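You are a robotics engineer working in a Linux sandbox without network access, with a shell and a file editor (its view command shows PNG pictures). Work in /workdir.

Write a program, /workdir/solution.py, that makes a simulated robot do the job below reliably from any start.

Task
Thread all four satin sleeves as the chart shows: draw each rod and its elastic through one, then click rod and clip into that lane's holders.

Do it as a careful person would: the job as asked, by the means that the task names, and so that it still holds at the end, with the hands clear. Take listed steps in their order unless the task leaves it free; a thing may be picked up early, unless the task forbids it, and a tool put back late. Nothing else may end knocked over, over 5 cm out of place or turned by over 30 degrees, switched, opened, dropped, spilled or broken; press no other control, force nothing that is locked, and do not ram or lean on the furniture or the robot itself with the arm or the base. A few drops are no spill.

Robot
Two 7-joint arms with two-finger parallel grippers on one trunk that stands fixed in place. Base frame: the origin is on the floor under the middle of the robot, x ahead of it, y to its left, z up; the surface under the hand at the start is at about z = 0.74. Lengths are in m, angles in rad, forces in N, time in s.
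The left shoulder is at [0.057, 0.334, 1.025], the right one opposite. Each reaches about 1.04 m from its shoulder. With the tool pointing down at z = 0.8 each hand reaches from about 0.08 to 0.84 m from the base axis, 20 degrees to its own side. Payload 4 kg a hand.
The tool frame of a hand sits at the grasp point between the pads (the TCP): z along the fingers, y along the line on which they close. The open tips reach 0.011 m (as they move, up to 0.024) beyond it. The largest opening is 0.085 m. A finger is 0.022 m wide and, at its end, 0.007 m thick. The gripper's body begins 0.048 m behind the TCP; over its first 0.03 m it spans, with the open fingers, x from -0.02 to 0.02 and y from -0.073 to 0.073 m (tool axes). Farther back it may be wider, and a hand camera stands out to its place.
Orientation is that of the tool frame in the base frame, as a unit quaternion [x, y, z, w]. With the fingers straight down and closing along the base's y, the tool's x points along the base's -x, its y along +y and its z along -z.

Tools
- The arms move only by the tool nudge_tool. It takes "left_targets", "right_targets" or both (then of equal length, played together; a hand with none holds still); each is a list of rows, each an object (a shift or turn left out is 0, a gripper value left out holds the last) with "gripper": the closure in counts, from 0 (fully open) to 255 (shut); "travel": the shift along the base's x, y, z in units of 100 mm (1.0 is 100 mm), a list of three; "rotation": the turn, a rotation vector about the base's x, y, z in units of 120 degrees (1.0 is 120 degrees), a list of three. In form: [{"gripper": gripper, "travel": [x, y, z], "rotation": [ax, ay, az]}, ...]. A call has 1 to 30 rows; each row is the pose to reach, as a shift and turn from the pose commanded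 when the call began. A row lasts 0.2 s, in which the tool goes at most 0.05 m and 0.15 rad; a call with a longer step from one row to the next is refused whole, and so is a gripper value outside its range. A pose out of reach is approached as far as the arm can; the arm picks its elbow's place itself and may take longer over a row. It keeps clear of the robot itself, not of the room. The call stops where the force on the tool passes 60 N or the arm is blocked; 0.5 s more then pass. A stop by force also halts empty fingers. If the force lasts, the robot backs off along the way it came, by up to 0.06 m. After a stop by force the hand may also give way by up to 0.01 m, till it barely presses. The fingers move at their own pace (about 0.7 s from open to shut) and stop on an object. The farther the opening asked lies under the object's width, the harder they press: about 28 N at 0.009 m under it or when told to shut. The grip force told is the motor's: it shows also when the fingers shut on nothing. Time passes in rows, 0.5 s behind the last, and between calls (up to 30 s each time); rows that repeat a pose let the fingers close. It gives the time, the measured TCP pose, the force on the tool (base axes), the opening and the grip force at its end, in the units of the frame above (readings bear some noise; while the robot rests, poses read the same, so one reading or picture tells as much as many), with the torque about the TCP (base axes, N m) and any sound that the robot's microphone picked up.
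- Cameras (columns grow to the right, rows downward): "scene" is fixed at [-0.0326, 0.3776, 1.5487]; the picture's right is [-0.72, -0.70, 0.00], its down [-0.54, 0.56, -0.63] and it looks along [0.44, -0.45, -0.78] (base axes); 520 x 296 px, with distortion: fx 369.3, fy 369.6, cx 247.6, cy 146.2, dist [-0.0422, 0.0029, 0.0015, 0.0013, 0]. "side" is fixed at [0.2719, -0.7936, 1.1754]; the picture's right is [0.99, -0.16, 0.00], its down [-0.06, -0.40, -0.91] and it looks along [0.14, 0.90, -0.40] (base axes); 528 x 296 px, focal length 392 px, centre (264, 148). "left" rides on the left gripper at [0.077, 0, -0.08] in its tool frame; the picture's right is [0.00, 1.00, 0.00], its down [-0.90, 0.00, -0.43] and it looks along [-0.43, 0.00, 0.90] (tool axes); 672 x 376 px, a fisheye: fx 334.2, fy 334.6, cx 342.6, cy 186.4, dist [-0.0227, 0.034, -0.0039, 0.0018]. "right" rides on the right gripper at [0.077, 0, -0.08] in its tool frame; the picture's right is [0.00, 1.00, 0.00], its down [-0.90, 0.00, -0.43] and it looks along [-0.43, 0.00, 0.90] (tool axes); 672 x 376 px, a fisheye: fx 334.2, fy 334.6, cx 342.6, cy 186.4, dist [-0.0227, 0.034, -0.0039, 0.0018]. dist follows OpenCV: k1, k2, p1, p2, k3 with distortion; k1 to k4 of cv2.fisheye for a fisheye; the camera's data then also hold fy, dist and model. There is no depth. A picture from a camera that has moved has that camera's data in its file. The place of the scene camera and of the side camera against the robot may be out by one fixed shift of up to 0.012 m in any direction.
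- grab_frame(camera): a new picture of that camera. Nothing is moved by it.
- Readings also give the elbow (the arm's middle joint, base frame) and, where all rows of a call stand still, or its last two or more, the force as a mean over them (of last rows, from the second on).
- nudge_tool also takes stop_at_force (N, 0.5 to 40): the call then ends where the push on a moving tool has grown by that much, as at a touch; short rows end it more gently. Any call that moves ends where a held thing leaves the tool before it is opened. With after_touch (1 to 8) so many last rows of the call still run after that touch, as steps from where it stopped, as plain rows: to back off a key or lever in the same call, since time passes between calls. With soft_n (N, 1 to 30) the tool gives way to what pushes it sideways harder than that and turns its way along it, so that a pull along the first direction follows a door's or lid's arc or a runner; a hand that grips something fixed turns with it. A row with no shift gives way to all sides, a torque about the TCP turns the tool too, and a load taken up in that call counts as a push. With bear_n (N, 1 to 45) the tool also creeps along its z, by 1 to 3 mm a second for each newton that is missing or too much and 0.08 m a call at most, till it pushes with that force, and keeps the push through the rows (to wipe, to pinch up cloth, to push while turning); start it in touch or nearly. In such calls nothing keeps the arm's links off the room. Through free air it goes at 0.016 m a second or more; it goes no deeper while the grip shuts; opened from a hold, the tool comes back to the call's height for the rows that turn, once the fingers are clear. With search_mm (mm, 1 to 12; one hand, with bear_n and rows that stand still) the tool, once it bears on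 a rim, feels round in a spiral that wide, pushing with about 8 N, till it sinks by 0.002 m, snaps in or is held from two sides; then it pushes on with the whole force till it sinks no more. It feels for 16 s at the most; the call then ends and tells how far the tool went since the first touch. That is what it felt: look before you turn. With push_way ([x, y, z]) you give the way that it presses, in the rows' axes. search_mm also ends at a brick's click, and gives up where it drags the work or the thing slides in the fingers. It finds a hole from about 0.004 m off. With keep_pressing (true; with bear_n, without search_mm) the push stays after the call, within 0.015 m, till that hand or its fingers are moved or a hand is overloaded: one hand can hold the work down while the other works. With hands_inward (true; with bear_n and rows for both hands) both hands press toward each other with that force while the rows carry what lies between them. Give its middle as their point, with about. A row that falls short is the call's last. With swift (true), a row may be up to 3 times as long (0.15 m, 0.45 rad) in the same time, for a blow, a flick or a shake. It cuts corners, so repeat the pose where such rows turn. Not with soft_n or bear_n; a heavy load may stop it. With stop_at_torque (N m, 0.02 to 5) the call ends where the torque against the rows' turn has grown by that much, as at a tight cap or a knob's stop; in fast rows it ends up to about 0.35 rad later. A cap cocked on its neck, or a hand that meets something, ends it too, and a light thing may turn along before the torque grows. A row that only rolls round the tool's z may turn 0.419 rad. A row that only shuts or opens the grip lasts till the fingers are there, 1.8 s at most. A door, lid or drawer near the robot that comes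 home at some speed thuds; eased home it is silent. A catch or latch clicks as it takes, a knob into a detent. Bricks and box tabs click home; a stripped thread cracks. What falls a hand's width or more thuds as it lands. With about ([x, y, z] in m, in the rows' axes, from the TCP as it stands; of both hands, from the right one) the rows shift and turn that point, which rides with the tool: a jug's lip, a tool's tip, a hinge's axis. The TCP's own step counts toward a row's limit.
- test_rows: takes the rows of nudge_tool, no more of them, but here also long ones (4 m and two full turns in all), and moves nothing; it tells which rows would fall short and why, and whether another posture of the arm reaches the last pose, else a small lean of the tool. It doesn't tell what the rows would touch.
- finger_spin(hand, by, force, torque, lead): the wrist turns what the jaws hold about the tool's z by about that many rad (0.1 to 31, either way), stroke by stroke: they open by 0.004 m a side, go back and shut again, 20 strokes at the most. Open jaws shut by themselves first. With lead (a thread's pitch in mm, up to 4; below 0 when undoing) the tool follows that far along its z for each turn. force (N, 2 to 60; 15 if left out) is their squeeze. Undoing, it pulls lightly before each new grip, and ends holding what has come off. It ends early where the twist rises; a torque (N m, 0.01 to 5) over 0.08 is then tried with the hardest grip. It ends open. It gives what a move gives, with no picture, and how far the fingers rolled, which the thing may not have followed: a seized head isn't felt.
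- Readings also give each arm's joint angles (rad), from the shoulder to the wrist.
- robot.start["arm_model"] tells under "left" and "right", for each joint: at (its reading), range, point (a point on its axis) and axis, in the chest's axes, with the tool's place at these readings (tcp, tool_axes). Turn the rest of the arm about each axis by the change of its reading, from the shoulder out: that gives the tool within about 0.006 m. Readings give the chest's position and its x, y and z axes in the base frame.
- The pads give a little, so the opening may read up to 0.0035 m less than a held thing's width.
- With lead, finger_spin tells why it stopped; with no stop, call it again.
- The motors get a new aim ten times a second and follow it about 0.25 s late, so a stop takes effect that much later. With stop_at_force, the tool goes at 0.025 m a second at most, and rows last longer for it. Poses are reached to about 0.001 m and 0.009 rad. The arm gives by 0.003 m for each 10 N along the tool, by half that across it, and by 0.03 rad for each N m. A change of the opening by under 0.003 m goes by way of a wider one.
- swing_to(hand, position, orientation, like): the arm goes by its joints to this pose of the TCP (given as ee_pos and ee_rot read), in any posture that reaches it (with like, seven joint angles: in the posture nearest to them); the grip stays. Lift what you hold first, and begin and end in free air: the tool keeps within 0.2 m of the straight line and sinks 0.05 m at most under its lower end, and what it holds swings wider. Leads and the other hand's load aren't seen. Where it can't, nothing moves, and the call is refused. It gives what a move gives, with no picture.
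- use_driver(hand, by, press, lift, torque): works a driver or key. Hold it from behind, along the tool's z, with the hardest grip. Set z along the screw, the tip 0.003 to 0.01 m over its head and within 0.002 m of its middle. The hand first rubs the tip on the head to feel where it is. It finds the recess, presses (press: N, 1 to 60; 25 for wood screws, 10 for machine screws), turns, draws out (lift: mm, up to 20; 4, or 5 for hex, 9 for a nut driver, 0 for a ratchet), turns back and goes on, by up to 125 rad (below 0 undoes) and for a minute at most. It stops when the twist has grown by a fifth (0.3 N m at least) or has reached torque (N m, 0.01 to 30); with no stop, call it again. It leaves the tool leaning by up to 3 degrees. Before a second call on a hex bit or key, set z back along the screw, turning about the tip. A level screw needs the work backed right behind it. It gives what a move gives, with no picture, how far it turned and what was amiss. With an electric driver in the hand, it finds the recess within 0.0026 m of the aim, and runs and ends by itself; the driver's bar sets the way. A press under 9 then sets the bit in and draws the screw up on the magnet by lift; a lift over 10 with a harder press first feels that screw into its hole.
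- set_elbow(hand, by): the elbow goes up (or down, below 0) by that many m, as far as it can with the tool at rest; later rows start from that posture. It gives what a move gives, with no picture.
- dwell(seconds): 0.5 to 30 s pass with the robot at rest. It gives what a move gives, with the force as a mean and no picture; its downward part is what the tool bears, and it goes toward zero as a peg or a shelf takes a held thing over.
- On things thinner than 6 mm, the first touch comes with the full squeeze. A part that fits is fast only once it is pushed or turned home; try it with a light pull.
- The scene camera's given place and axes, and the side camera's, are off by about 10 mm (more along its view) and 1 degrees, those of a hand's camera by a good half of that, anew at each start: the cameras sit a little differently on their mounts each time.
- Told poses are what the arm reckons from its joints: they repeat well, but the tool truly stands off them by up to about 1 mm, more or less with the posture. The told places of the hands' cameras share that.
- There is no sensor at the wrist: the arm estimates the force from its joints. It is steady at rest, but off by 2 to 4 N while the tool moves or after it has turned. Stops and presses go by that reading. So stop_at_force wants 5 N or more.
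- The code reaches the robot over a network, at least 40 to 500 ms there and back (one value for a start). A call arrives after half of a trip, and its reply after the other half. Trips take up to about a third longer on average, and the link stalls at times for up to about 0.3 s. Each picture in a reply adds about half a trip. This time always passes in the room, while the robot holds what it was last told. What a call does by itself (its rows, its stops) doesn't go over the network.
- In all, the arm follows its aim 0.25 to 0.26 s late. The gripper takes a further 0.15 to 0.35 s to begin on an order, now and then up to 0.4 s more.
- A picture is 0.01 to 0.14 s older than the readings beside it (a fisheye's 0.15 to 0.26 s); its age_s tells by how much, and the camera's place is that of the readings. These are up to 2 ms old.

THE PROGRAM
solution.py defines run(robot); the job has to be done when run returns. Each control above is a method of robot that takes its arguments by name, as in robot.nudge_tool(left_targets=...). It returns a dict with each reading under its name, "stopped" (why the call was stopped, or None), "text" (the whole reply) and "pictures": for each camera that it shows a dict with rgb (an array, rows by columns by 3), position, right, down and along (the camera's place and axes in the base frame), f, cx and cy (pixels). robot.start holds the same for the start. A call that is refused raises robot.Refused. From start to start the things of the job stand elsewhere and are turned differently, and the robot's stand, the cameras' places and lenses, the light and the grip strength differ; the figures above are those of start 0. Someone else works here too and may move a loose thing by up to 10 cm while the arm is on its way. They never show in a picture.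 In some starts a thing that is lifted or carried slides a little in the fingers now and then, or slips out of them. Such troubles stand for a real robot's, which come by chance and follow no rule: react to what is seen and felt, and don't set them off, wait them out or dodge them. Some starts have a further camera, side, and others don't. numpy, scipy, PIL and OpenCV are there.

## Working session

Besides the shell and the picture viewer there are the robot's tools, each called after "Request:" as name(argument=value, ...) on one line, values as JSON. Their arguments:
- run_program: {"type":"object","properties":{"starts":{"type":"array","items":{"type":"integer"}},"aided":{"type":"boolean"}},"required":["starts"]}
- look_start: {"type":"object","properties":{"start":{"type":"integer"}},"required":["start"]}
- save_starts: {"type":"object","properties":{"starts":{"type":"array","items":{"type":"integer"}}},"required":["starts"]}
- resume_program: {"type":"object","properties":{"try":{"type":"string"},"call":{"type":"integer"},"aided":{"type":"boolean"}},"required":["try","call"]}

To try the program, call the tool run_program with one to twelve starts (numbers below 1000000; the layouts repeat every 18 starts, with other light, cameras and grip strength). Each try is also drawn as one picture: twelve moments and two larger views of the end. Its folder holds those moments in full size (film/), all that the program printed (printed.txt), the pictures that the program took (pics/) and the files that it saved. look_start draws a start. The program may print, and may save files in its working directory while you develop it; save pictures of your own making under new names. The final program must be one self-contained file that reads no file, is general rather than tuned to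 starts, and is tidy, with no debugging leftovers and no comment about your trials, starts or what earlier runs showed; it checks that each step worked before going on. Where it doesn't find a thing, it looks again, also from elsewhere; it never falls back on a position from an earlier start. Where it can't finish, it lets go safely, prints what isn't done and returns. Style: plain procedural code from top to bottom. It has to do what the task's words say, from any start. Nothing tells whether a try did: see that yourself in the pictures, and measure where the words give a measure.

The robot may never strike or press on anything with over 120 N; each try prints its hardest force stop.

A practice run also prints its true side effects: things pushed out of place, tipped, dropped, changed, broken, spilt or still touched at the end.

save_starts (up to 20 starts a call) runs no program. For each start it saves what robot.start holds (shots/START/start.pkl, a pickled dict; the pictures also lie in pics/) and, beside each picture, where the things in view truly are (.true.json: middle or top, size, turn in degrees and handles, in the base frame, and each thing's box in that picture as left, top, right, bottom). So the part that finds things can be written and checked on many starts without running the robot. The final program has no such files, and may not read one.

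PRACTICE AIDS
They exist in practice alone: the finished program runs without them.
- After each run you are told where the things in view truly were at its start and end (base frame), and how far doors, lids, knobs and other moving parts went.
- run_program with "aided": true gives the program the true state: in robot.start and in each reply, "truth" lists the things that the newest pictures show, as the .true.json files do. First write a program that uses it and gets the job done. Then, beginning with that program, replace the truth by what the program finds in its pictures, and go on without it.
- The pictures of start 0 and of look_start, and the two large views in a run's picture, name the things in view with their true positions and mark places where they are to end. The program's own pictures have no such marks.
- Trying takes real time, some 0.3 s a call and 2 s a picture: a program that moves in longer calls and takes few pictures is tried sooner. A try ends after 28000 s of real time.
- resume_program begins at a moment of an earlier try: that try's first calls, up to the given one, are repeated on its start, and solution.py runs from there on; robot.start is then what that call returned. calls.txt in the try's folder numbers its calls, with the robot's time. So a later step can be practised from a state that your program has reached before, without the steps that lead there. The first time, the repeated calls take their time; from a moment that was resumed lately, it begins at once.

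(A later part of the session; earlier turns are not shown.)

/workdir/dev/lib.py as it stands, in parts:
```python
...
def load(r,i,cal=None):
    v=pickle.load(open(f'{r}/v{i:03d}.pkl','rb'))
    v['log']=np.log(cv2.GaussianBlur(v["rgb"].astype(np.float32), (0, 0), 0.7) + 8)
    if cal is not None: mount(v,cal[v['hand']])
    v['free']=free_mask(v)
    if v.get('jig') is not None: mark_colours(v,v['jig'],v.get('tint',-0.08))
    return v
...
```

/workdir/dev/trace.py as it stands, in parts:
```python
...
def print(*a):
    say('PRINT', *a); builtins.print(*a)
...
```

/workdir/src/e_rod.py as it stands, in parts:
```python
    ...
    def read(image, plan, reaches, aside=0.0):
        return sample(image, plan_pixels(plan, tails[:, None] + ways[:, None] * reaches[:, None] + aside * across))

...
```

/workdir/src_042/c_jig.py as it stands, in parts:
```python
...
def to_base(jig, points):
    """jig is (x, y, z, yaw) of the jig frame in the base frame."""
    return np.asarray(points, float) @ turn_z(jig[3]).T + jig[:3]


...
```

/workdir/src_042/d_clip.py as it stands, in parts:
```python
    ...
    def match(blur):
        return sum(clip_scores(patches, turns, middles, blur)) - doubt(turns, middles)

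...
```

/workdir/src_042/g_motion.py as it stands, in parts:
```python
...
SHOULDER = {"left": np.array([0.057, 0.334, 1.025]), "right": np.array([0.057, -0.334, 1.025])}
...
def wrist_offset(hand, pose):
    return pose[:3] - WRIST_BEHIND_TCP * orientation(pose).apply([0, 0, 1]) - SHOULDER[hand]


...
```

Request:
run_program(starts=[6,7,8,9,10,11], aided=true)

```text
start 6: the program ran to its end; ended at 979 s after 655 calls; force stops 0; side effects: none; picture: runs/042_start6/film.png
truly, at the start (base frame, m): elastic cord middle [0.375, 0.153, 0.755]; stop clip middle [0.362, 0.201, 0.771], turned -9.0 degrees; jig rod middle [0.347, -0.001, 0.766], turned -90.0 degrees; elastic cord middle [0.436, 0.115, 0.755]; stop clip middle [0.429, 0.184, 0.771], turned -90.0 degrees; jig rod middle [0.423, -0.001, 0.766], turned -90.0 degrees; elastic cord middle [0.5, 0.15, 0.755]; stop clip middle [0.5, 0.232, 0.771], turned -78.0 degrees; jig rod middle [0.499, -0.001, 0.766], turned -90.0 degrees; elastic cord middle [0.598, 0.136, 0.755]; stop clip middle [0.666, 0.224, 0.765], turned -156.0 degrees; jig rod middle [0.575, -0.001, 0.766], turned -90.0 degrees; threading chart middle [0.697, -0.13, 0.886], turned -90.0 degrees; threading jig middle [0.474, -0.136, 0.773], turned -90.0 degrees
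truly, at the end (base frame, m): elastic cord middle [0.359, -0.138, 0.772]; stop clip middle [0.384, -0.046, 0.778], turned -90.0 degrees; jig rod middle [0.346, -0.311, 0.771], turned -90.0 degrees; elastic cord middle [0.43, -0.143, 0.774]; stop clip middle [0.461, -0.046, 0.778], turned -90.0 degrees; jig rod middle [0.422, -0.311, 0.771], turned -90.0 degrees; elastic cord middle [0.509, -0.138, 0.772]; stop clip middle [0.537, -0.046, 0.778], turned -90.0 degrees; jig rod middle [0.498, -0.311, 0.771], turned -90.0 degrees; elastic cord middle [0.585, -0.139, 0.772]; stop clip middle [0.613, -0.046, 0.778], turned -90.0 degrees; jig rod middle [0.574, -0.311, 0.771], turned -90.0 degrees; threading jig middle [0.474, -0.136, 0.773], turned -90.0 degrees; threading chart middle [0.697, -0.13, 0.886], turned -90.0 degrees
white lane: injected: the jig has moved
blue lane: injected slip
yellow lane: injected slip
red lane: injected slip

start 7: the program ran to its end; ended at 1134 s after 590 calls; force stops 0; side effects: none; picture: runs/042_start7/film.png
truly, at the start (base frame, m): elastic cord middle [0.252, 0.124, 0.754]; stop clip middle [0.241, 0.245, 0.759], turned -101.0 degrees; jig rod middle [0.247, -0.024, 0.766], turned -91.0 degrees; elastic cord middle [0.359, 0.132, 0.753]; stop clip middle [0.404, 0.207, 0.77], turned 101.0 degrees; jig rod middle [0.323, -0.025, 0.766], turned -91.0 degrees; elastic cord middle [0.458, 0.076, 0.755]; stop clip middle [0.572, 0.099, 0.764], turned -150.0 degrees; jig rod middle [0.399, -0.026, 0.766], turned -91.0 degrees; elastic cord middle [0.521, 0.144, 0.752]; stop clip middle [0.51, 0.205, 0.77], turned 38.0 degrees; jig rod middle [0.475, -0.027, 0.766], turned -91.0 degrees; threading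 chart middle [0.597, -0.18, 0.886], turned -90.0 degrees; threading jig middle [0.373, -0.161, 0.773], turned -91.0 degrees
truly, at the end (base frame, m): elastic cord middle [0.256, -0.162, 0.772]; stop clip middle [0.284, -0.069, 0.778], turned -91.0 degrees; jig rod middle [0.244, -0.334, 0.771], turned -90.0 degrees; elastic cord middle [0.331, -0.164, 0.771]; stop clip middle [0.36, -0.07, 0.778], turned -91.0 degrees; jig rod middle [0.32, -0.335, 0.771], turned -91.0 degrees; elastic cord middle [0.405, -0.168, 0.772]; stop clip middle [0.436, -0.071, 0.778], turned -91.0 degrees; jig rod middle [0.396, -0.336, 0.771], turned -90.0 degrees; elastic cord middle [0.48, -0.163, 0.772]; stop clip middle [0.512, -0.071, 0.778], turned -91.0 degrees; jig rod middle [0.472, -0.337, 0.771], turned -91.0 degrees; threading jig middle [0.373, -0.161, 0.773], turned -91.0 degrees; threading chart middle [0.597, -0.18, 0.886], turned -90.0 degrees
blue lane: injected slip
yellow lane: injected slip
red lane: injected slip
red lane: the rod's nose isn't to be seen

start 8: the program ran to its end; ended at 792 s after 437 calls; force stops 0; side effects: none; picture: runs/042_start8/film.png
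truly, at the start (base frame, m): elastic cord middle [0.415, 0.072, 0.755]; stop clip middle [0.408, 0.141, 0.771], turned -90.0 degrees; jig rod middle [0.402, -0.045, 0.766], turned -90.0 degrees; elastic cord middle [0.511, 0.118, 0.755]; stop clip middle [0.49, 0.161, 0.771], turned 36.0 degrees; jig rod middle [0.478, -0.045, 0.766], turned -90.0 degrees; elastic cord middle [0.543, 0.135, 0.753]; stop clip middle [0.567, 0.188, 0.77], turned 103.0 degrees; jig rod middle [0.554, -0.045, 0.766], turned -90.0 degrees; elastic cord middle [0.669, 0.108, 0.754]; stop clip middle [0.717, 0.16, 0.765], turned 89.0 degrees; jig rod middle [0.63, -0.045, 0.766], turned -90.0 degrees; threading jig middle [0.53, -0.18, 0.773], turned -90.0 degrees; threading chart middle [0.747, -0.18, 0.886], turned -90.0 degrees
truly, at the end (base frame, m): elastic cord middle [0.415, -0.183, 0.772]; stop clip middle [0.44, -0.089, 0.778], turned -90.0 degrees; jig rod middle [0.402, -0.355, 0.771], turned -90.0 degrees; elastic cord middle [0.485, -0.182, 0.772]; stop clip middle [0.516, -0.089, 0.778], turned -91.0 degrees; jig rod middle [0.478, -0.355, 0.771], turned -90.0 degrees; elastic cord middle [0.564, -0.177, 0.773]; stop clip middle [0.592, -0.089, 0.778], turned -90.0 degrees; jig rod middle [0.554, -0.355, 0.771], turned -90.0 degrees; elastic cord middle [0.644, -0.178, 0.772]; stop clip middle [0.668, -0.089, 0.778], turned -91.0 degrees; jig rod middle [0.63, -0.355, 0.771], turned -90.0 degrees; threading jig middle [0.53, -0.18, 0.773], turned -90.0 degrees; threading chart middle [0.747, -0.18, 0.886], turned -90.0 degrees
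blue lane: injected: the jig has moved
yellow lane: injected slip
red lane: injected slip

start 9: the program ran to its end; ended at 388 s after 291 calls; force stops 0; side effects: none; picture: runs/042_start9/film.png
truly, at the start (base frame, m): elastic cord middle [0.265, 0.122, 0.755]; stop clip middle [0.258, 0.19, 0.771], turned -90.0 degrees; jig rod middle [0.252, 0.005, 0.766], turned -90.0 degrees; elastic cord middle [0.328, 0.157, 0.754]; stop clip middle [0.316, 0.279, 0.759], turned -93.0 degrees; jig rod middle [0.328, 0.005, 0.766], turned -90.0 degrees; elastic cord middle [0.438, 0.133, 0.755]; stop clip middle [0.512, 0.21, 0.771], turned -118.0 degrees; jig rod middle [0.404, 0.005, 0.766], turned -90.0 degrees; elastic cord middle [0.452, 0.167, 0.754]; stop clip middle [0.431, 0.267, 0.759], turned -158.0 degrees; jig rod middle [0.48, 0.005, 0.766], turned -90.0 degrees; threading chart middle [0.597, -0.13, 0.886], turned -90.0 degrees; threading jig middle [0.379, -0.13, 0.773], turned -90.0 degrees
truly, at the end (base frame, m): elastic cord middle [0.265, 0.122, 0.755]; stop clip middle [0.258, 0.19, 0.771], turned -90.0 degrees; jig rod middle [0.252, 0.005, 0.766], turned -90.0 degrees; elastic cord middle [0.328, 0.157, 0.754]; stop clip middle [0.316, 0.279, 0.759], turned -93.0 degrees; jig rod middle [0.328, 0.005, 0.766], turned -90.0 degrees; elastic cord middle [0.438, 0.132, 0.755]; stop clip middle [0.512, 0.21, 0.771], turned -118.0 degrees; jig rod middle [0.404, 0.005, 0.766], turned -90.0 degrees; elastic cord middle [0.505, -0.039, 0.767]; stop clip middle [0.547, 0.063, 0.772], turned -48.0 degrees; jig rod middle [0.48, -0.219, 0.778], turned -90.0 degrees; threading jig middle [0.379, -0.13, 0.773], turned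 -90.0 degrees; threading chart middle [0.6, -0.13, 0.886], turned -91.0 degrees
in row 3 (left hand): the force on the tool changed by as much as was asked; the commanded pose now lies on the row's line, as far along as the tool got
white lane: stopped in row 2 (left hand): the force on the tool changed by as much as was asked; the commanded pose now lies on the row's line, as far along as the tool got
white lane: stopped in row 3 (left hand): the force on the tool changed by as much as was asked; the commanded pose now lies on the row's line, as far along as the tool got
white lane: stopped in row 3 (left hand): the force on the tool changed by as much as was asked; the commanded pose now lies on the row's line, as far along as the tool got
white lane: stopped in row 2 (left hand): the force on the tool changed by as much as was asked; the commanded pose now lies on the row's line, as far along as the tool got
white lane: stopped in row 3 (left hand): the force on the tool changed by as much as was asked; the commanded pose now lies on the row's line, as far along as the tool got
white lane: stopped in row 3 (left hand): the force on the tool changed by as much as was asked; the commanded pose now lies on the row's line, as far along as the tool got
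white lane: stopped in row 3 (left hand): the force on the tool changed by as much as was asked; the commanded pose now lies on the row's line, as far along as the tool got
white lane: stopped in row 3 (left hand): the force on the tool changed by as much as was asked; the commanded pose now lies on the row's line, as far along as the tool got
white lane: stopped in row 3 (left hand): the force on the tool changed by as much as was asked; the commanded pose now lies on the row's line, as far along as the tool got
white lane: stopped in row 3 (left hand): the force on the tool changed by as much as was asked; the commanded pose now lies on the row's line, as far along as the tool got
white lane: stopped in row 3 (left hand): the force on the tool changed by as much as was asked; the commanded pose now lies on the row's line, as far along as the tool got
white lane: stopped in row 3 (left hand): the force on the tool changed by as much as was asked; the commanded pose now lies on the row's line, as far along as the tool got
white lane: stopped in row 4 (left hand): the force on the tool changed by as much as was asked; the commanded pose now lies on the row's line, as far along as the tool got
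not done: the white lane
not done: the blue lane
not done: the yellow lane
not done: the red lane

start 10: the program ran to its end; ended at 944 s after 674 calls; force stops 0; side effects: none; picture: runs/042_start10/film.png
truly, at the start (base frame, m): elastic cord middle [0.506, 0.086, 0.755]; stop clip middle [0.629, 0.089, 0.759], turned 116.0 degrees; jig rod middle [0.313, 0.052, 0.754], turned -177.0 degrees; elastic cord middle [0.382, 0.09, 0.755]; stop clip middle [0.405, 0.174, 0.771], turned -173.0 degrees; jig rod middle [0.378, -0.045, 0.766], turned -90.0 degrees; elastic cord middle [0.538, 0.109, 0.753]; stop clip middle [0.605, 0.175, 0.768], turned 12.0 degrees; jig rod middle [0.454, -0.045, 0.766], turned -90.0 degrees; elastic cord middle [0.421, 0.118, 0.755]; stop clip middle [0.338, 0.216, 0.748], turned -84.0 degrees; jig rod middle [0.56, -0.007, 0.754], turned -56.0 degrees; threading jig middle [0.429, -0.18, 0.773], turned -90.0 degrees; threading chart middle [0.647, -0.18, 0.886], turned -90.0 degrees
truly, at the end (base frame, m): elastic cord middle [0.546, -0.174, 0.773]; stop clip middle [0.568, -0.089, 0.778], turned -90.0 degrees; jig rod middle [0.53, -0.355, 0.771], turned -90.0 degrees; elastic cord middle [0.31, -0.051, 0.758]; stop clip middle [0.344, -0.013, 0.759], turned -120.0 degrees; jig rod middle [0.302, -0.194, 0.782], turned -90.0 degrees; elastic cord middle [0.46, -0.177, 0.773]; stop clip middle [0.492, -0.089, 0.778], turned -90.0 degrees; jig rod middle [0.454, -0.355, 0.771], turned -90.0 degrees; elastic cord middle [0.389, -0.176, 0.772]; stop clip middle [0.416, -0.089, 0.778], turned -90.0 degrees; jig rod middle [0.378, -0.355, 0.771], turned -90.0 degrees; threading jig middle [0.429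, -0.18, 0.773], turned -90.0 degrees; threading chart middle [0.647, -0.18, 0.886], turned -90.0 degrees
white lane: injected slip
blue lane: injected slip
yellow lane: injected slip
red lane: injected slip
red lane: refused: row 1 steps farther than a row can; nothing moved
red lane: out of reach
red lane: out of reach
red lane: out of reach
red lane: out of reach
red lane: out of reach
red lane: out of reach
red lane: out of reach
red lane: out of reach
red lane: out of reach
red lane: out of reach
red lane: out of reach
red lane: out of reach
red lane: out of reach
red lane: out of reach
stopping: out of reach
not done: the red lane

start 11: the program ran to its end; ended at 1165 s after 654 calls; force stops 0; side effects: none; picture: runs/042_start11/film.png
truly, at the start (base frame, m): elastic cord middle [0.413, 0.184, 0.755]; stop clip middle [0.497, 0.264, 0.759], turned 141.0 degrees; jig rod middle [0.352, 0.005, 0.766], turned -90.0 degrees; elastic cord middle [0.406, 0.157, 0.754]; stop clip middle [0.366, 0.266, 0.759], turned -114.0 degrees; jig rod middle [0.428, 0.005, 0.766], turned -90.0 degrees; elastic cord middle [0.575, 0.171, 0.755]; stop clip middle [0.661, 0.211, 0.767], turned 97.0 degrees; jig rod middle [0.504, 0.005, 0.766], turned -90.0 degrees; elastic cord middle [0.547, 0.146, 0.755]; stop clip middle [0.575, 0.196, 0.771], turned -179.0 degrees; jig rod middle [0.58, 0.005, 0.766], turned -90.0 degrees; threading jig middle [0.479, -0.13, 0.773], turned -90.0 degrees; threading chart middle [0.697, -0.13, 0.886], turned -90.0 degrees
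truly, at the end (base frame, m): elastic cord middle [0.364, -0.132, 0.771]; stop clip middle [0.39, -0.04, 0.778], turned -90.0 degrees; jig rod middle [0.352, -0.305, 0.771], turned -90.0 degrees; elastic cord middle [0.44, -0.132, 0.772]; stop clip middle [0.466, -0.04, 0.778], turned -90.0 degrees; jig rod middle [0.428, -0.305, 0.771], turned -90.0 degrees; elastic cord middle [0.591, -0.126, 0.772]; stop clip middle [0.618, -0.039, 0.778], turned -91.0 degrees; jig rod middle [0.58, -0.305, 0.771], turned -90.0 degrees; elastic cord middle [0.514, -0.133, 0.771]; stop clip middle [0.542, -0.039, 0.778], turned -90.0 degrees; jig rod middle [0.504, -0.305, 0.771], turned -90.0 degrees; threading jig middle [0.48, -0.13, 0.773], turned -90.0 degrees; threading chart middle [0.697, -0.13, 0.886], turned -90.0 degrees
white lane: injected slip
white lane: the rod doesn't go into the tube
blue lane: the fingers met something beside the rod
blue lane: injected slip
yellow lane: injected slip
red lane: injected slip
```

```bash
cd /workdir; cat dev/lg.sh; W=150 dev/lg.sh 042 9 "take_clip" 140
```

```text
#!/bin/bash
# lg.sh run [start] [from-pattern] [lines] : condensed log
for f in /workdir/runs/$1_start${2:-*}/log.txt; do echo "== $f"; grep -v '^   \. [0-9]' $f | grep -v '\. view\|cord_on_rod\|find_rods\|clear_reach\|landing_place\|fit_jig\|^> grip_rod\|^> land_clip\|^> push_rod\|^> recover' | sed -n "/${3:-.}/,\$p" | head -${4:-200} | cut -c1-${W:-140}; done
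== /workdir/runs/042_start9/log.txt
> take_clip 3
  = fit_clip clip [25.6, 263.3, 4.0] yaw -98 tilt 4 sc 0.63 0.88 err [-1.2, -0.5, -0.0] true -98.0 6
  = refit_clip clip [26.1, 262.9, 4.5] yaw -98 tilt 6 sc 0.61 0.82 err [-0.9, -0.6, 0.1] true -98.0 6
  = refit_clip clip [26.2, 263.8, 44.7] yaw -97 tilt 6 sc 0.73 0.68 err [-0.8, 0.3, -0.5] true -98.0 8
> take_nose 3
  = find_nose rod [93.7, 83.3, 30.0]>[102.7, -66.4, 30.0] 0.00 0.00 err [-2.7, -0.2, -0.0] yaw 3.7
> draw_through 3
> FAULT lclip [120.0, 167.1, 129.5]
PRINT white lane: injected slip
> take_clip 3
  = fit_clip clip [170.3, 161.5, 18.2] yaw -48 tilt 90 sc 0.68 0.32 err [-0.8, 0.3, -2.1] true -48.0 90
> push_clip_over
PRINT white lane: stopped in row 4 (left hand): the force on the tool changed by as much as was asked; the commanded pose now lies on the row's line, 
> take_clip 3
  = fit_clip clip [170.1, 161.9, 16.9] yaw -48 tilt 90 sc 0.56 0.36 err [-0.9, 0.7, -3.8] true -48.0 90
> push_clip_over
PRINT white lane: stopped in row 3 (left hand): the force on the tool changed by as much as was asked; the commanded pose now lies on the row's line, 
> take_clip 3
  = fit_clip clip [171.1, 161.8, 17.1] yaw -48 tilt 90 sc 0.56 0.37 err [0.1, 0.6, -3.6] true -48.0 90
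> push_clip_over
PRINT white lane: stopped in row 2 (left hand): the force on the tool changed by as much as was asked; the commanded pose now lies on the row's line, 
> take_clip 3
  = fit_clip clip [170.3, 161.5, 17.9] yaw -48 tilt 91 sc 0.58 0.37 err [-0.8, 0.3, -2.7] true -48.0 90
> push_clip_over
PRINT white lane: stopped in row 3 (left hand): the force on the tool changed by as much as was asked; the commanded pose now lies on the row's line, 
> take_clip 3
  = fit_clip clip [170.2, 160.9, 19.2] yaw -48 tilt 90 sc 0.58 0.36 err [-0.9, -0.4, -1.3] true -48.0 90
> push_clip_over
PRINT white lane: stopped in row 3 (left hand): the force on the tool changed by as much as was asked; the commanded pose now lies on the row's line, 
> take_clip 3
  = fit_clip clip [170.4, 161.6, 17.5] yaw -49 tilt 91 sc 0.55 0.36 err [-0.2, 0.4, -3.6] true -48.0 90
> push_clip_over
PRINT white lane: stopped in row 2 (left hand): the force on the tool changed by as much as was asked; the commanded pose now lies on the row's line, 
> take_clip 3
  = fit_clip clip [170.3, 161.4, 18.3] yaw -48 tilt 91 sc 0.58 0.35 err [-0.6, 0.2, -2.4] true -48.0 90
> push_clip_over
PRINT white lane: stopped in row 3 (left hand): the force on the tool changed by as much as was asked; the commanded pose now lies on the row's line, 
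> take_clip 3
  = fit_clip clip [170.6, 162.0, 16.8] yaw -48 tilt 90 sc 0.59 0.38 err [-0.6, 0.8, -3.7] true -48.0 90
> push_clip_over
PRINT white lane: stopped in row 3 (left hand): the force on the tool changed by as much as was asked; the commanded pose now lies on the row's line, 
> take_clip 3
  = fit_clip clip [170.6, 161.7, 17.6] yaw -48 tilt 90 sc 0.58 0.38 err [-0.4, 0.4, -3.0] true -48.0 90
> push_clip_over
PRINT white lane: stopped in row 3 (left hand): the force on the tool changed by as much as was asked; the commanded pose now lies on the row's line, 
> take_clip 3
  = fit_clip clip [170.1, 161.4, 17.8] yaw -48 tilt 91 sc 0.57 0.36 err [-0.8, 0.2, -3.1] true -48.0 90
> push_clip_over
PRINT white lane: stopped in row 3 (left hand): the force on the tool changed by as much as was asked; the commanded pose now lies on the row's line, 
> take_clip 3
  = fit_clip clip [170.0, 160.1, 20.2] yaw -49 tilt 90 sc 0.53 0.29 err [-0.6, -1.1, -0.9] true -48.0 90
> push_clip_over
PRINT white lane: stopped in row 3 (left hand): the force on the tool changed by as much as was asked; the commanded pose now lies on the row's line, 
> take_clip 3
  = fit_clip clip [170.4, 161.6, 17.8] yaw -48 tilt 90 sc 0.59 0.33 err [-0.8, 0.4, -2.6] true -48.0 90
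> push_clip_over
PRINT white lane: stopped in row 3 (left hand): the force on the tool changed by as much as was asked; the commanded pose now lies on the row's line, 
> take_clip 3
  = fit_clip clip [170.7, 161.8, 17.1] yaw -48 tilt 90 sc 0.57 0.37 err [-0.3, 0.6, -3.5] true -48.0 90
> push_clip_over
PRINT white lane: stopped in row 3 (left hand): the force on the tool changed by as much as was asked; the commanded pose now lies on the row's line, 
> take_clip 3
  = fit_clip clip [169.9, 159.4, 21.1] yaw -49 tilt 89 sc 0.49 0.25 err [-0.6, -1.7, 1.1] true -48.0 90
  = fit_clip clip [170.6, 160.2, 20.9] yaw -48 tilt 90 sc 0.46 0.35 err [-0.6, -1.0, 0.0] true -48.0 90
> push_clip_over
PRINT white lane: stopped in row 3 (left hand): the force on the tool changed by as much as was asked; the commanded pose now lies on the row's line, 
> take_clip 3
  = fit_clip clip [170.1, 161.3, 17.8] yaw -48 tilt 90 sc 0.58 0.34 err [-0.9, 0.1, -3.1] true -48.0 90
> push_clip_over
PRINT white lane: stopped in row 4 (left hand): the force on the tool changed by as much as was asked; the commanded pose now lies on the row's line, 
PRINT not done: the white lane
PRINT not done: the blue lane
PRINT not done: the yellow lane
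PRINT not done: the red lane
```

```bash
cd /workdir; grep -n -A8 -m1 '^> push_clip_over' runs/042_start9/log.txt | cut -c1-170; grep -n -B40 -m1 'refused' runs/042_start10/log.txt | cut -c1-170; grep -A25 -m1 'refused' runs/042_start10/log.txt | cut -c1-250; cat dev/t_v.py
```

```text
129:> push_clip_over
130-   . 144.5 l [163.1, 187.4, 106.6] [69.0, 0.0, -18.0] F [0.8, 1.3, -4.7] w 0.0 e 0.39  
131-   . 146.1 l [177.6, 198.7, 102.4] [48.0, 0.0, -31.0] F [1.5, -0.1, -2.6] w 0.0 e 0.36  
132-   . 147.1 l [180.9, 201.7, 101.0] [42.0, 0.0, -34.0] F [1.2, 0.6, -4.7] w 0.0 e 0.35  
133-   . 148.8 l [180.3, 201.3, 83.5] [42.0, -0.0, -34.0] F [-3.4, 0.7, -2.0] w 0.0 e 0.34 stopped in row 4 (left hand): the force on the tool changed by as much as was a
134-PRINT white lane: stopped in row 4 (left hand): the force on the tool changed by as much as was asked; the commanded pose now lies on the row's line, as far along as 
135-> recover
136-   . 150.6 l [180.4, 201.8, 83.6] [42.0, -0.0, -34.0] F [-3.2, 0.1, -0.7] w 0.0205 e 0.34  
137-   . 151.6 l [181.0, 201.4, 110.4] [42.0, -0.0, -34.0] F [-0.8, -0.9, -2.4] w 0.0202 e 0.35  
776-   . 861.1 l [-121.6, 238.6, 246.5] [90.0, -0.0, -0.0] F [-0.2, -2.0, 0.8] w 0.0125 e 0.46  
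777-   . 861.1 r [-128.3, -77.4, 51.3] [-90.0, -0.0, 0.0] F [-2.2, 1.9, -1.6] w 0.0051 e -0.17  
778-> FAULT lclip [-121.6, 206.7, 194.7]
779-   . 863.3 l [-121.6, 238.6, 246.6] [90.0, -0.0, -0.0] F [0.6, -2.2, 0.2] w 0.0419 e 0.46  ['heard: thud']
780-PRINT red lane: injected slip
781-> recover
782-   . 864.6 l [-121.6, 238.7, 246.6] [90.0, -0.0, -0.0] F [0.7, -1.9, 0.5] w 0.048 e 0.46  
783-   . 865.4 l [-121.6, 238.7, 246.6] [90.0, -0.0, -0.0] F [1.0, -1.7, 0.6] w 0.048 e 0.46  
784-> take_clip 0
785-   . 866.5 r [-127.5, -77.3, 46.3] [-90.0, 0.0, -0.0] F [-0.7, -1.0, -0.1] w 0.0048 e -0.16 stopped in row 3 (right hand): the force on the tool changed by as much as
786-   . 868.1 r [-128.0, -77.1, 46.1] [-90.0, 0.0, -0.0] F [-0.9, -1.5, 0.4] w 0.0198 e -0.16  
787-   . 869.2 r [-128.8, -77.4, 71.0] [-90.0, 0.0, -0.0] F [0.5, -1.6, -1.6] w 0.0198 e -0.18  
788-   . 870.2 r [-128.1, -76.7, 110.4] [-90.0, 0.0, -0.0] F [1.1, -3.3, -0.1] w 0.0198 e -0.19  
789-   . 872.5 r [-0.9, -290.3, 149.6] [-90.0, 0.0, 0.0] F [0.7, -0.8, 1.5] w 0.0851 e -0.29  
790-   . 874.0 l [-149.8, 215.8, 109.7] [90.0, 0.0, 0.0] F [3.1, -1.2, 0.5] w 0.0851 e 0.4  
791-   . view 115 left
792-   . 875.2 l [-80.5, 216.5, 110.2] [90.0, 0.0, 0.0] F [0.5, -2.3, -1.6] w 0.0851 e 0.39  
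793-   . view 116 left
794-   . 876.9 l [-96.0, 254.8, 110.1] [93.0, 0.0, 0.0] F [1.0, -1.9, 1.0] w 0.0851 e 0.41  
795-   . view 117 left
796-   . 878.9 l [-143.5, 264.4, 110.3] [47.0, 0.0, 0.0] F [2.1, -0.3, -0.8] w 0.0851 e 0.44  
797-   . view 118 left
798-  = fit_clip clip [-122.0, 159.8, 7.1] yaw 145 tilt 141 sc 0.34 0.61 err [0.0, 0.7, 0.2] true 147.0 140
799-> turn_clip 0
800-   . 882.5 l [-115.8, 210.3, 110.7] [85.0, 6.0, 9.0] F [2.1, -2.1, -0.9] w 0.0304 e 0.37  
801-   . 884.4 l [-85.3, 149.2, 111.3] [127.0, 14.0, 19.0] F [1.5, -1.6, -1.3] w 0.0304 e 0.28  
802-   . 885.8 l [-72.2, 124.3, 112.0] [145.0, 16.0, 23.0] F [2.1, -1.3, 0.5] w 0.0304 e 0.25  
803-   . 886.7 l [-72.3, 124.5, 81.2] [145.0, 16.0, 23.0] F [1.2, 1.0, 0.9] w 0.0304 e 0.24  
804-   . view 119 left
805-  = refit_clip clip [-121.6, 160.5, 5.4] yaw 146 tilt 138 sc 0.67 0.32 err [0.6, 1.6, -0.4] true 147.0 140
806-   . 889.0 l [-88.3, 135.2, 46.2] [145.0, 16.0, 23.0] F [0.4, -3.3, 2.0] w 0.0304 e 0.24  
807-   . 890.8 l [-88.3, 135.2, 46.3] [145.0, 16.0, 23.0] F [0.9, -3.4, 2.1] w 0.0125 e 0.24  
808-  = clear_place [0.3392, -0.0395, 0.822]
809-  = clear_place [0.3392, -0.0395, 0.822]
810-   . 892.3 l [-87.7, 135.1, 99.8] [145.0, 16.0, 23.0] F [0.4, -2.1, -1.6] w 0.0125 e 0.25  
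811-   . 893.6 l [-92.3, 130.7, 98.9] [159.0, 22.0, 12.0] F [2.0, -0.7, -1.2] w 0.0125 e 0.23  
812-   . 895.0 l [-96.9, 127.3, 98.4] [173.0, 27.0, 1.0] F [2.2, -1.6, -0.1] w 0.0125 e 0.2  
813-   . 896.3 l [-101.8, 123.1, 97.4] [187.0, 32.0, -11.0] F [0.9, -1.2, -0.9] w 0.0125 e 0.17  
814-   . 897.6 l [-105.8, 119.2, 96.7] [201.0, 38.0, -22.0] F [1.7, -1.3, -0.9] w 0.0125 e 0.15  
815-   . 899.6 l [-110.9, 114.4, 95.5] [215.0, 43.0, -34.0] F [-0.3, -0.3, 0.1] w 0.0125 e 0.14  
816:PRINT red lane: refused: row 1 steps farther than a row can; nothing moved
PRINT red lane: refused: row 1 steps farther than a row can; nothing moved
> recover
   . 900.4 r [-1.0, -290.0, 149.8] [-90.0, 0.0, 0.0] F [0.3, -2.4, -0.4] w 0.0851 e -0.28  
> take_clip 0
   . 902.7 l [-110.7, 114.6, 50.8] [215.0, 43.0, -34.0] F [2.3, 0.1, 0.1] w 0.0125 e 0.12  
   . 904.3 l [-110.7, 114.6, 50.9] [215.0, 43.0, -34.0] F [2.1, 0.2, -0.4] w 0.0349 e 0.12  
   . 905.4 l [-118.3, 105.5, 59.6] [216.0, 43.0, -34.0] F [1.0, -2.0, -2.2] w 0.0349 e 0.12 out of reach ['left hand out of reach, approached as far as the arm can: row 3 (row 3: the arm would meet the other arm; short by 0.01 m and 0.0 rad)']
PRINT red lane: out of reach
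> recover
   . 907.2 l [-118.2, 105.5, 59.6] [216.0, 43.0, -34.0] F [1.0, -1.9, -2.2] w 0.0406 e 0.12  
   . 910.4 l [-117.9, 106.1, 76.1] [215.0, 43.0, -34.0] F [1.6, -2.8, -1.8] w 0.0406 e 0.16 out of reach ['left hand out of reach, approached as far as the arm can: row 2 (row 2: the arm would meet the other arm; short by 0.017 m and 0.0 rad)']
   . 911.1 r [-0.9, -289.9, 149.7] [-90.0, 0.0, 0.0] F [0.4, -1.9, -0.7] w 0.0851 e -0.28  
> take_clip 0
   . 911.9 l [-118.0, 106.1, 77.2] [215.0, 43.0, -34.0] F [0.7, -2.5, -1.7] w 0.0406 e 0.16 out of reach ['left hand out of reach, approached as far as the arm can: row 1 (row 1: the arm would meet the other arm; short by 0.017 m and 0.0 rad)']
PRINT red lane: out of reach
> recover
   . 913.2 l [-118.0, 106.1, 77.2] [215.0, 43.0, -34.0] F [0.5, -1.8, -1.6] w 0.0467 e 0.16  
   . 913.9 l [-118.0, 106.1, 77.2] [215.0, 43.0, -34.0] F [0.6, -1.7, -1.5] w 0.0467 e 0.16 out of reach ['left hand out of reach, approached as far as the arm can: row 1 (row 1: the arm would meet the other arm; short by 0.016 m and 0.0 rad)']
   . 914.7 r [-1.0, -289.9, 149.8] [-90.0, 0.0, 0.0] F [0.5, -1.9, -0.9] w 0.0851 e -0.28  
> take_clip 0
   . 915.4 l [-118.0, 106.1, 77.2] [215.0, 43.0, -34.0] F [1.1, -2.0, -1.3] w 0.0467 e 0.16 out of reach ['left hand out of reach, approached as far as the arm can: row 1 (row 1: the arm would meet the other arm; short by 0.016 m and 0.0 rad)']
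PRINT red lane: out of reach
> recover
   . 917.2 l [-118.0, 106.1, 77.2] [215.0, 43.0, -34.0] F [1.2, -2.1, -1.2] w 0.0528 e 0.16  
   . 917.9 l [-118.0, 106.1, 77.2] [215.0, 43.0, -34.0] F [1.2, -2.1, -1.2] w 0.0528 e 0.16 out of reach ['left hand out of reach, approached as far as the arm can: row 1 (row 1: the arm would meet the other arm; short by 0.016 m and 0.0 rad)']
   . 918.7 r [-1.0, -289.9, 149.8] [-90.0, 0.0, 0.0] F [0.6, -1.8, -0.8] w 0.0851 e -0.28  
exec(open('/workdir/dev/lib.py').read())
r=sys.argv[1]; ids=[int(i) for i in sys.argv[2:]]
save('/workdir/v/m.png',tile([label(load(r,i)['rgb'].copy(),i) for i in ids],2))
```

```bash
cd /workdir; ls dev; grep -c '^> free_clip' runs/0{3[3-9],4?}_start*/log.txt | grep -v ':0'; for f in dev/x_*.py; do echo "## $f $(wc -l < $f)"; done; cat dev/x_res*.py 2>/dev/null | head -60; python dev/t_v.py runs/042_start9 26 27 28 29
```

```text
base0.py
base1.py
build.sh
cal0.pk
camlib.py
common.py
drag.py
ed.py
final.sh
fitlib.py
hang.py
lg.sh
lib.py
measure_jig.py
mont.py
old
show.py
stub.py
survey.py
t_clip.py
t_drawn.py
t_eye.py
t_eye0.py
t_eye2.py
t_far.py
t_grey.py
t_held.py
t_held2.py
t_held3.py
t_hid.py
t_map.py
t_nose.py
t_post.py
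t_post2.py
t_post3.py
t_press.py
t_rod.py
t_rodall.py
t_rods.py
t_roll.py
t_seq.py
t_stand.py
t_tmp.py
t_v.py
t_z.py
trace.py
x_elbow.py
x_fault.py
x_land.py
x_press.py
x_rand.py
x_seat.py
x_stub.py
x_twist.py
runs/038_start7/log.txt:2
runs/041_start1/log.txt:3
runs/041_start3/log.txt:1
## dev/x_elbow.py 13
## dev/x_fault.py 42
## dev/x_land.py 40
## dev/x_press.py 34
## dev/x_rand.py 36
## dev/x_seat.py 5
## dev/x_stub.py 10
## dev/x_twist.py 23
```

```bash
cd /workdir; grep -n 'view' runs/042_start9/log.txt | sed -n 18,28p; sed -n 85,125p runs/042_start9/calls.txt | cut -c1-150
```

```text
82:   . view 17 left
87:   . view 18 left
92:   . view 19 left
96:   . view 20 right
98:   . view 21 right
104:   . view 22 right
125:   . view 23 left
127:   . view 24 left
143:   . view 25 left
145:   . view 26 left
161:   . view 27 left
85 132.3 s nudge_tool
86 133.4 s nudge_tool
87 135.0 s nudge_tool
88 136.0 s nudge_tool
89 137.1 s nudge_tool
90 138.9 s nudge_tool
91 140.3 s nudge_tool
92 140.4 s grab_frame
93 141.6 s nudge_tool
94 141.8 s grab_frame
95 144.5 s nudge_tool
96 146.1 s nudge_tool
97 147.1 s nudge_tool
98 148.8 s nudge_tool
99 150.6 s nudge_tool
100 151.6 s nudge_tool
101 152.4 s nudge_tool
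102 154.3 s nudge_tool
103 155.7 s nudge_tool
104 156.9 s nudge_tool
105 157.0 s grab_frame
106 158.1 s nudge_tool
107 158.2 s grab_frame
108 161.7 s nudge_tool
109 163.3 s nudge_tool
110 164.3 s nudge_tool
111 166.0 s nudge_tool
112 167.6 s nudge_tool
113 169.4 s nudge_tool
114 170.2 s nudge_tool
115 171.6 s nudge_tool
116 173.0 s nudge_tool
117 174.2 s nudge_tool
118 174.2 s grab_frame
119 175.3 s nudge_tool
120 175.4 s grab_frame
121 178.3 s nudge_tool
122 179.9 s nudge_tool
123 180.9 s nudge_tool
124 182.3 s nudge_tool
125 184.1 s nudge_tool
```

View /workdir/v/m.png

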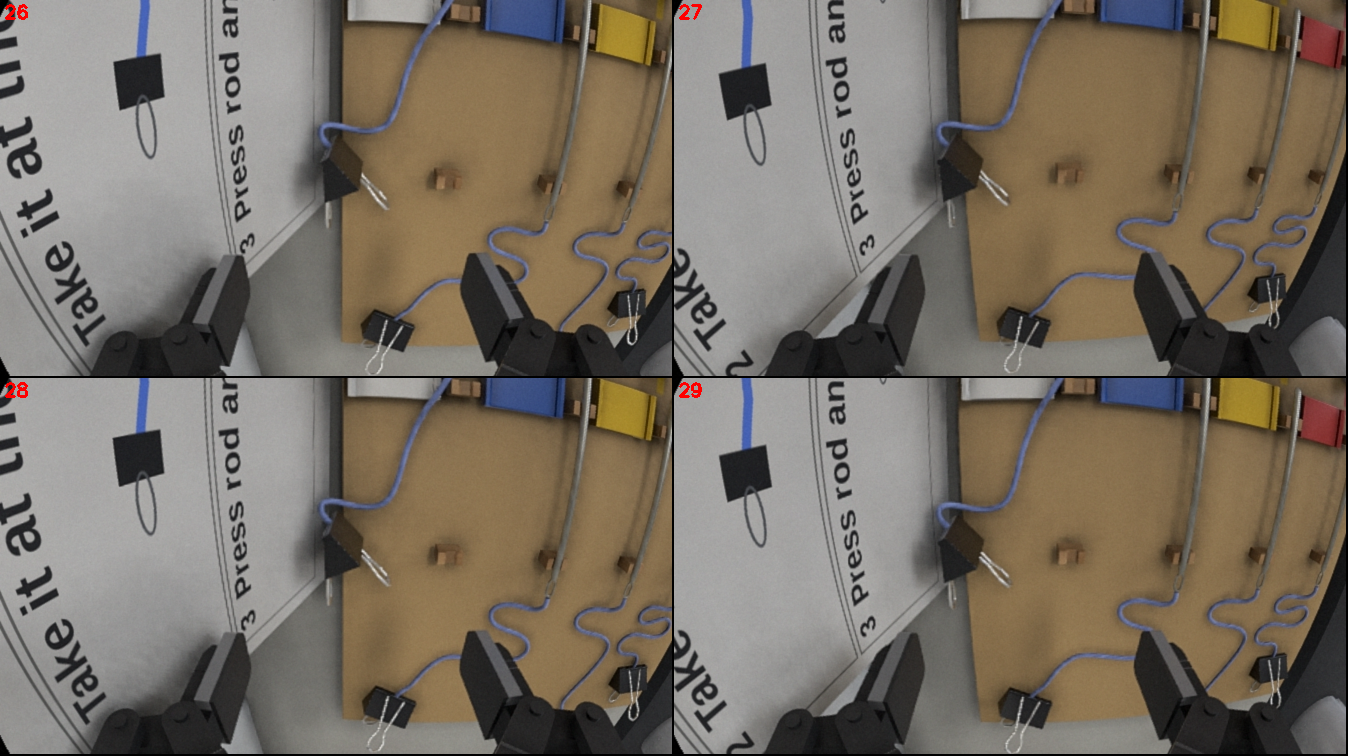

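```bash
cd /workdir; cat dev/x_stub.py dev/stub.py dev/x_seat.py; for r in 038_start7 041_start1 041_start3; do grep -v '^   \. ' runs/$r/log.txt | grep -B3 -A4 '^> free_clip' | cut -c1-130; done
```

```text
STUBS = {94.4: ([0.3724207096078065, -0.23695359926177065, 0.7520830189321912, 0.013703046984029181], {'left': [0.004382422470610838, -0.0004617443640790218, -0.002286505652585203, -0.0016788298392198604, 0.007345131670067634, -0.0016148857577820027], 'right': [0.0013877513492316445, -0.004473931775176336, 0.009915144489267304, 0.0004475321672809588, 0.0020240586426156677, 0.0016664045683197624]}, {'left': -0.1617920994758606, 'right': -0.1617920994758606})}
def resume_cell(robot):
    jig, errors, tint = STUBS[min(STUBS, key=lambda t: abs(t - robot.start['time_s']))]
    cell = SimpleNamespace(robot=robot, reading=robot.start, jig=np.array(jig), jig_lost=False, sounds="", failed_grips=[], stage='loose',
                           pose={hand: measured_pose(robot.start, hand) for hand in HANDS},
                           errors={h: np.array(e) for h, e in errors.items()}, tint=tint, grip={hand: None for hand in HANDS})
    TRACE['cell'] = cell
    return cell

"""stub.py run_dir... : prints a resume_cell(robot) with the calibration of these runs (chosen by the start's time)"""
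import sys,pickle,glob
import numpy as np
out={}
for a in sys.argv[1:]:
    r,call=a.split(':')
    t=float([l for l in open(r+'/calls.txt') if l.split()[0]==call][0].split()[1])
    V=[pickle.load(open(f,'rb')) for f in sorted(glob.glob(r+'/v*.pkl'))]
    V=[v for v in V if v['time']<=t+0.01]
    tint={v['hand']:v['tint'] for v in V[10:]}; tint.setdefault('right',tint['left'])
    out[t]=(V[-1]['jig'].tolist(),{h:e.tolist() for h,e in V[-1]['errors'].items()},tint)
print('''
STUBS = %r
def resume_cell(robot):
    jig, errors, tint = STUBS[min(STUBS, key=lambda t: abs(t - robot.start['time_s']))]
    cell = SimpleNamespace(robot=robot, reading=robot.start, jig=np.array(jig), jig_lost=False, clicked=False, nose_missed=0, failed_grips=[], missed_grips=0, clipped_lanes=[], other_clips=np.zeros((0, 3)), other_rods=np.zeros((0, 3)), rod_drawn=False, rod_laid=False, stage='loose',
                           pose={hand: measured_pose(robot.start, hand) for hand in HANDS},
                           errors={h: np.array(e) for h, e in errors.items()}, tint=tint, grip={hand: None for hand in HANDS})
    TRACE['cell'] = cell
    return cell
''' % out)

def run(robot):
    cell = resume_cell(robot)
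    seat_rod(cell, 3)
    park(cell, 'right')
> take_clip 3
  = fit_clip clip [120.5, 106.0, -1.1] yaw -82 tilt 1 sc 0.50 0.93 err [0.9, 1.8, -0.0] true -83.0 0
  = fit_clip clip [120.6, 105.8, -0.6] yaw -83 tilt 1 sc 0.51 0.93 err [0.9, 1.7, 0.3] true -83.0 0
> free_clip 3
  = refit_clip clip [120.4, 105.5, -0.8] yaw -83 tilt 1 sc 0.45 0.89 err [0.8, 1.4, 0.2] true -83.0 0
PRINT white lane: stopped in row 7 (left hand): the force on the tool changed by as much as was asked; the commanded pose now lies
> recover
> take_clip 3
--
> take_clip 3
  = fit_clip clip [122.3, 109.0, -0.6] yaw -96 tilt 0 sc 0.55 1.01 err [1.4, 1.0, 0.2] true -96.0 0
  = fit_clip clip [122.3, 109.1, -1.2] yaw -96 tilt 1 sc 0.57 1.02 err [1.4, 1.1, -0.3] true -96.0 0
> free_clip 3
  = refit_clip clip [122.5, 109.3, -1.3] yaw -96 tilt 1 sc 0.61 0.91 err [1.6, 1.2, -0.3] true -96.0 0
PRINT white lane: stopped in row 6 (left hand): the force on the tool changed by as much as was asked; the commanded pose now lies
> recover
> take_clip 3
> take_clip 1
  = fit_clip clip [-4.7, 24.1, 2.3] yaw -38 tilt 9 sc 0.37 0.94 err [-1.9, -0.2, 0.6] true -38.0 7
  = fit_clip clip [-4.8, 24.2, 2.0] yaw -38 tilt 7 sc 0.44 0.95 err [-2.4, 0.3, -0.4] true -38.0 7
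> free_clip 1
  = refit_clip clip [-5.0, 24.6, 1.6] yaw -38 tilt 6 sc 0.21 0.86 err [-2.4, 0.8, -0.6] true -38.0 7
PRINT yellow lane: stopped in row 3 (left hand): the force on the tool changed by as much as was asked; the commanded pose now lie
> recover
> take_clip 1
--
> take_clip 1
  = fit_clip clip [-4.7, 23.8, 2.6] yaw -39 tilt 8 sc 0.38 0.91 err [-1.9, -0.1, 0.7] true -37.0 7
  = fit_clip clip [-5.0, 24.2, 2.2] yaw -38 tilt 7 sc 0.46 0.98 err [-2.5, 0.2, -0.0] true -37.0 7
> free_clip 1
  = refit_clip clip [-4.8, 24.7, 1.7] yaw -38 tilt 6 sc 0.22 0.90 err [-2.0, 0.8, -0.2] true -37.0 7
PRINT yellow lane: stopped in row 3 (left hand): the force on the tool changed by as much as was asked; the commanded pose now lie
> recover
> take_clip 1
--
> take_clip 1
  = fit_clip clip [-4.9, 24.2, 2.8] yaw -38 tilt 8 sc 0.35 0.94 err [-2.3, 0.1, 0.9] true -37.0 7
  = fit_clip clip [-5.2, 24.5, 2.2] yaw -38 tilt 7 sc 0.45 0.96 err [-2.6, 0.4, 0.2] true -37.0 7
> free_clip 1
  = refit_clip clip [-4.2, 24.4, 2.2] yaw -37 tilt 7 sc 0.25 0.86 err [-1.6, 0.4, 0.2] true -37.0 7
PRINT yellow lane: stopped in row 3 (left hand): the force on the tool changed by as much as was asked; the commanded pose now lie
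> recover
> take_clip 1
> take_clip 3
  = fit_clip clip [151.1, 191.2, 2.8] yaw -78 tilt 135 sc 0.60 0.57 err [-0.1, 1.5, 1.2] true -78.0 135
  = fit_clip clip [151.1, 191.5, 3.2] yaw -78 tilt 135 sc 0.66 0.62 err [-0.1, 1.7, 1.5] true -78.0 135
> free_clip 3
  = refit_clip clip [151.7, 190.8, 2.5] yaw -78 tilt 135 sc 0.57 0.60 err [0.2, 1.0, 1.1] true -78.0 135
PRINT white lane: stopped in row 8 (left hand): the force on the tool changed by as much as was asked; the commanded pose now lies
> recover
> take_clip 3
```

```bash
cd /workdir; cat > dev/t_wrist.py <<'E'
import re,glob,pickle,sys,numpy as np
sys.path.insert(0,'/workdir')
src=''.join(open(f).read() for f in sorted(glob.glob('/workdir/src/[a-y]_*.py'))); exec(src)
rows=[]
for d in sorted(glob.glob('runs/03[6-9]_start*')+glob.glob('runs/04[12]_start*')):
    try: jig=pickle.load(open(d+'/v012.pkl','rb'))['jig']; L=open(d+'/log.txt').read().split('\n')
    except Exception as e: continue
    best=None
    for l in L:
        m=re.match(r'   \. ([\d.]+) l (\[.*?\]) (\[.*?\])',l)
        if not m or ',' not in m.group(2): continue
        p=to_base(jig,np.array(eval(m.group(2)))/1000); a=np.radians(eval(m.group(3)))
        w=SHOULDER['left']+wrist_offset('left',np.r_[p,a]); g=np.linalg.norm(w-SHOULDER['right'])
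        if 'other arm' in l: rows.append((g,d,'MEET',w.round(2).tolist(),m.group(1))); break
        if best is None or g<best[0]: best=(g,d,'',w.round(2).tolist(),m.group(1))
    rows.append(best)
for r in sorted(rows)[:24]: print(round(r[0],3),*r[1:])
E
python dev/t_wrist.py
```

```text
0.11 runs/039_start110  [0.13, -0.25, 1.0] 736.7
0.12 runs/042_start10 MEET [0.15, -0.27, 0.99] 905.4
0.126 runs/042_start10  [0.16, -0.26, 1.03] 899.6
0.16 runs/036_start100  [0.16, -0.21, 1.0] 725.0
0.162 runs/039_start118  [0.16, -0.21, 1.0] 864.5
0.169 runs/036_start106  [0.17, -0.21, 1.0] 698.2
0.185 runs/038_start7  [0.18, -0.2, 1.0] 1928.8
0.233 runs/036_start104  [0.21, -0.16, 1.0] 657.2
0.235 runs/038_start14  [0.21, -0.16, 1.0] 869.7
0.256 runs/041_start2  [0.31, -0.28, 1.0] 212.6
0.265 runs/037_start14  [0.26, -0.16, 1.0] 670.9
0.281 runs/039_start114  [0.3, -0.2, 1.0] 461.4
0.284 runs/037_start13  [0.28, -0.16, 1.0] 650.5
0.291 runs/042_start7  [0.25, -0.13, 1.11] 970.5
0.296 runs/039_start113  [0.29, -0.17, 1.11] 580.6
0.302 runs/038_start3  [0.31, -0.17, 1.0] 450.8
0.304 runs/042_start6  [0.32, -0.18, 1.0] 505.9
0.306 runs/039_start115  [0.25, -0.11, 1.11] 561.4
0.316 runs/039_start112  [0.29, -0.14, 1.11] 529.2
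0.318 runs/041_start4  [0.29, -0.14, 1.11] 782.7
0.333 runs/039_start117  [0.25, -0.08, 1.11] 558.6
0.344 runs/038_start0  [0.29, -0.1, 1.11] 898.1
0.346 runs/036_start108  [0.29, -0.09, 1.11] 561.3
0.346 runs/037_start7  [0.31, -0.13, 1.13] 330.9
```

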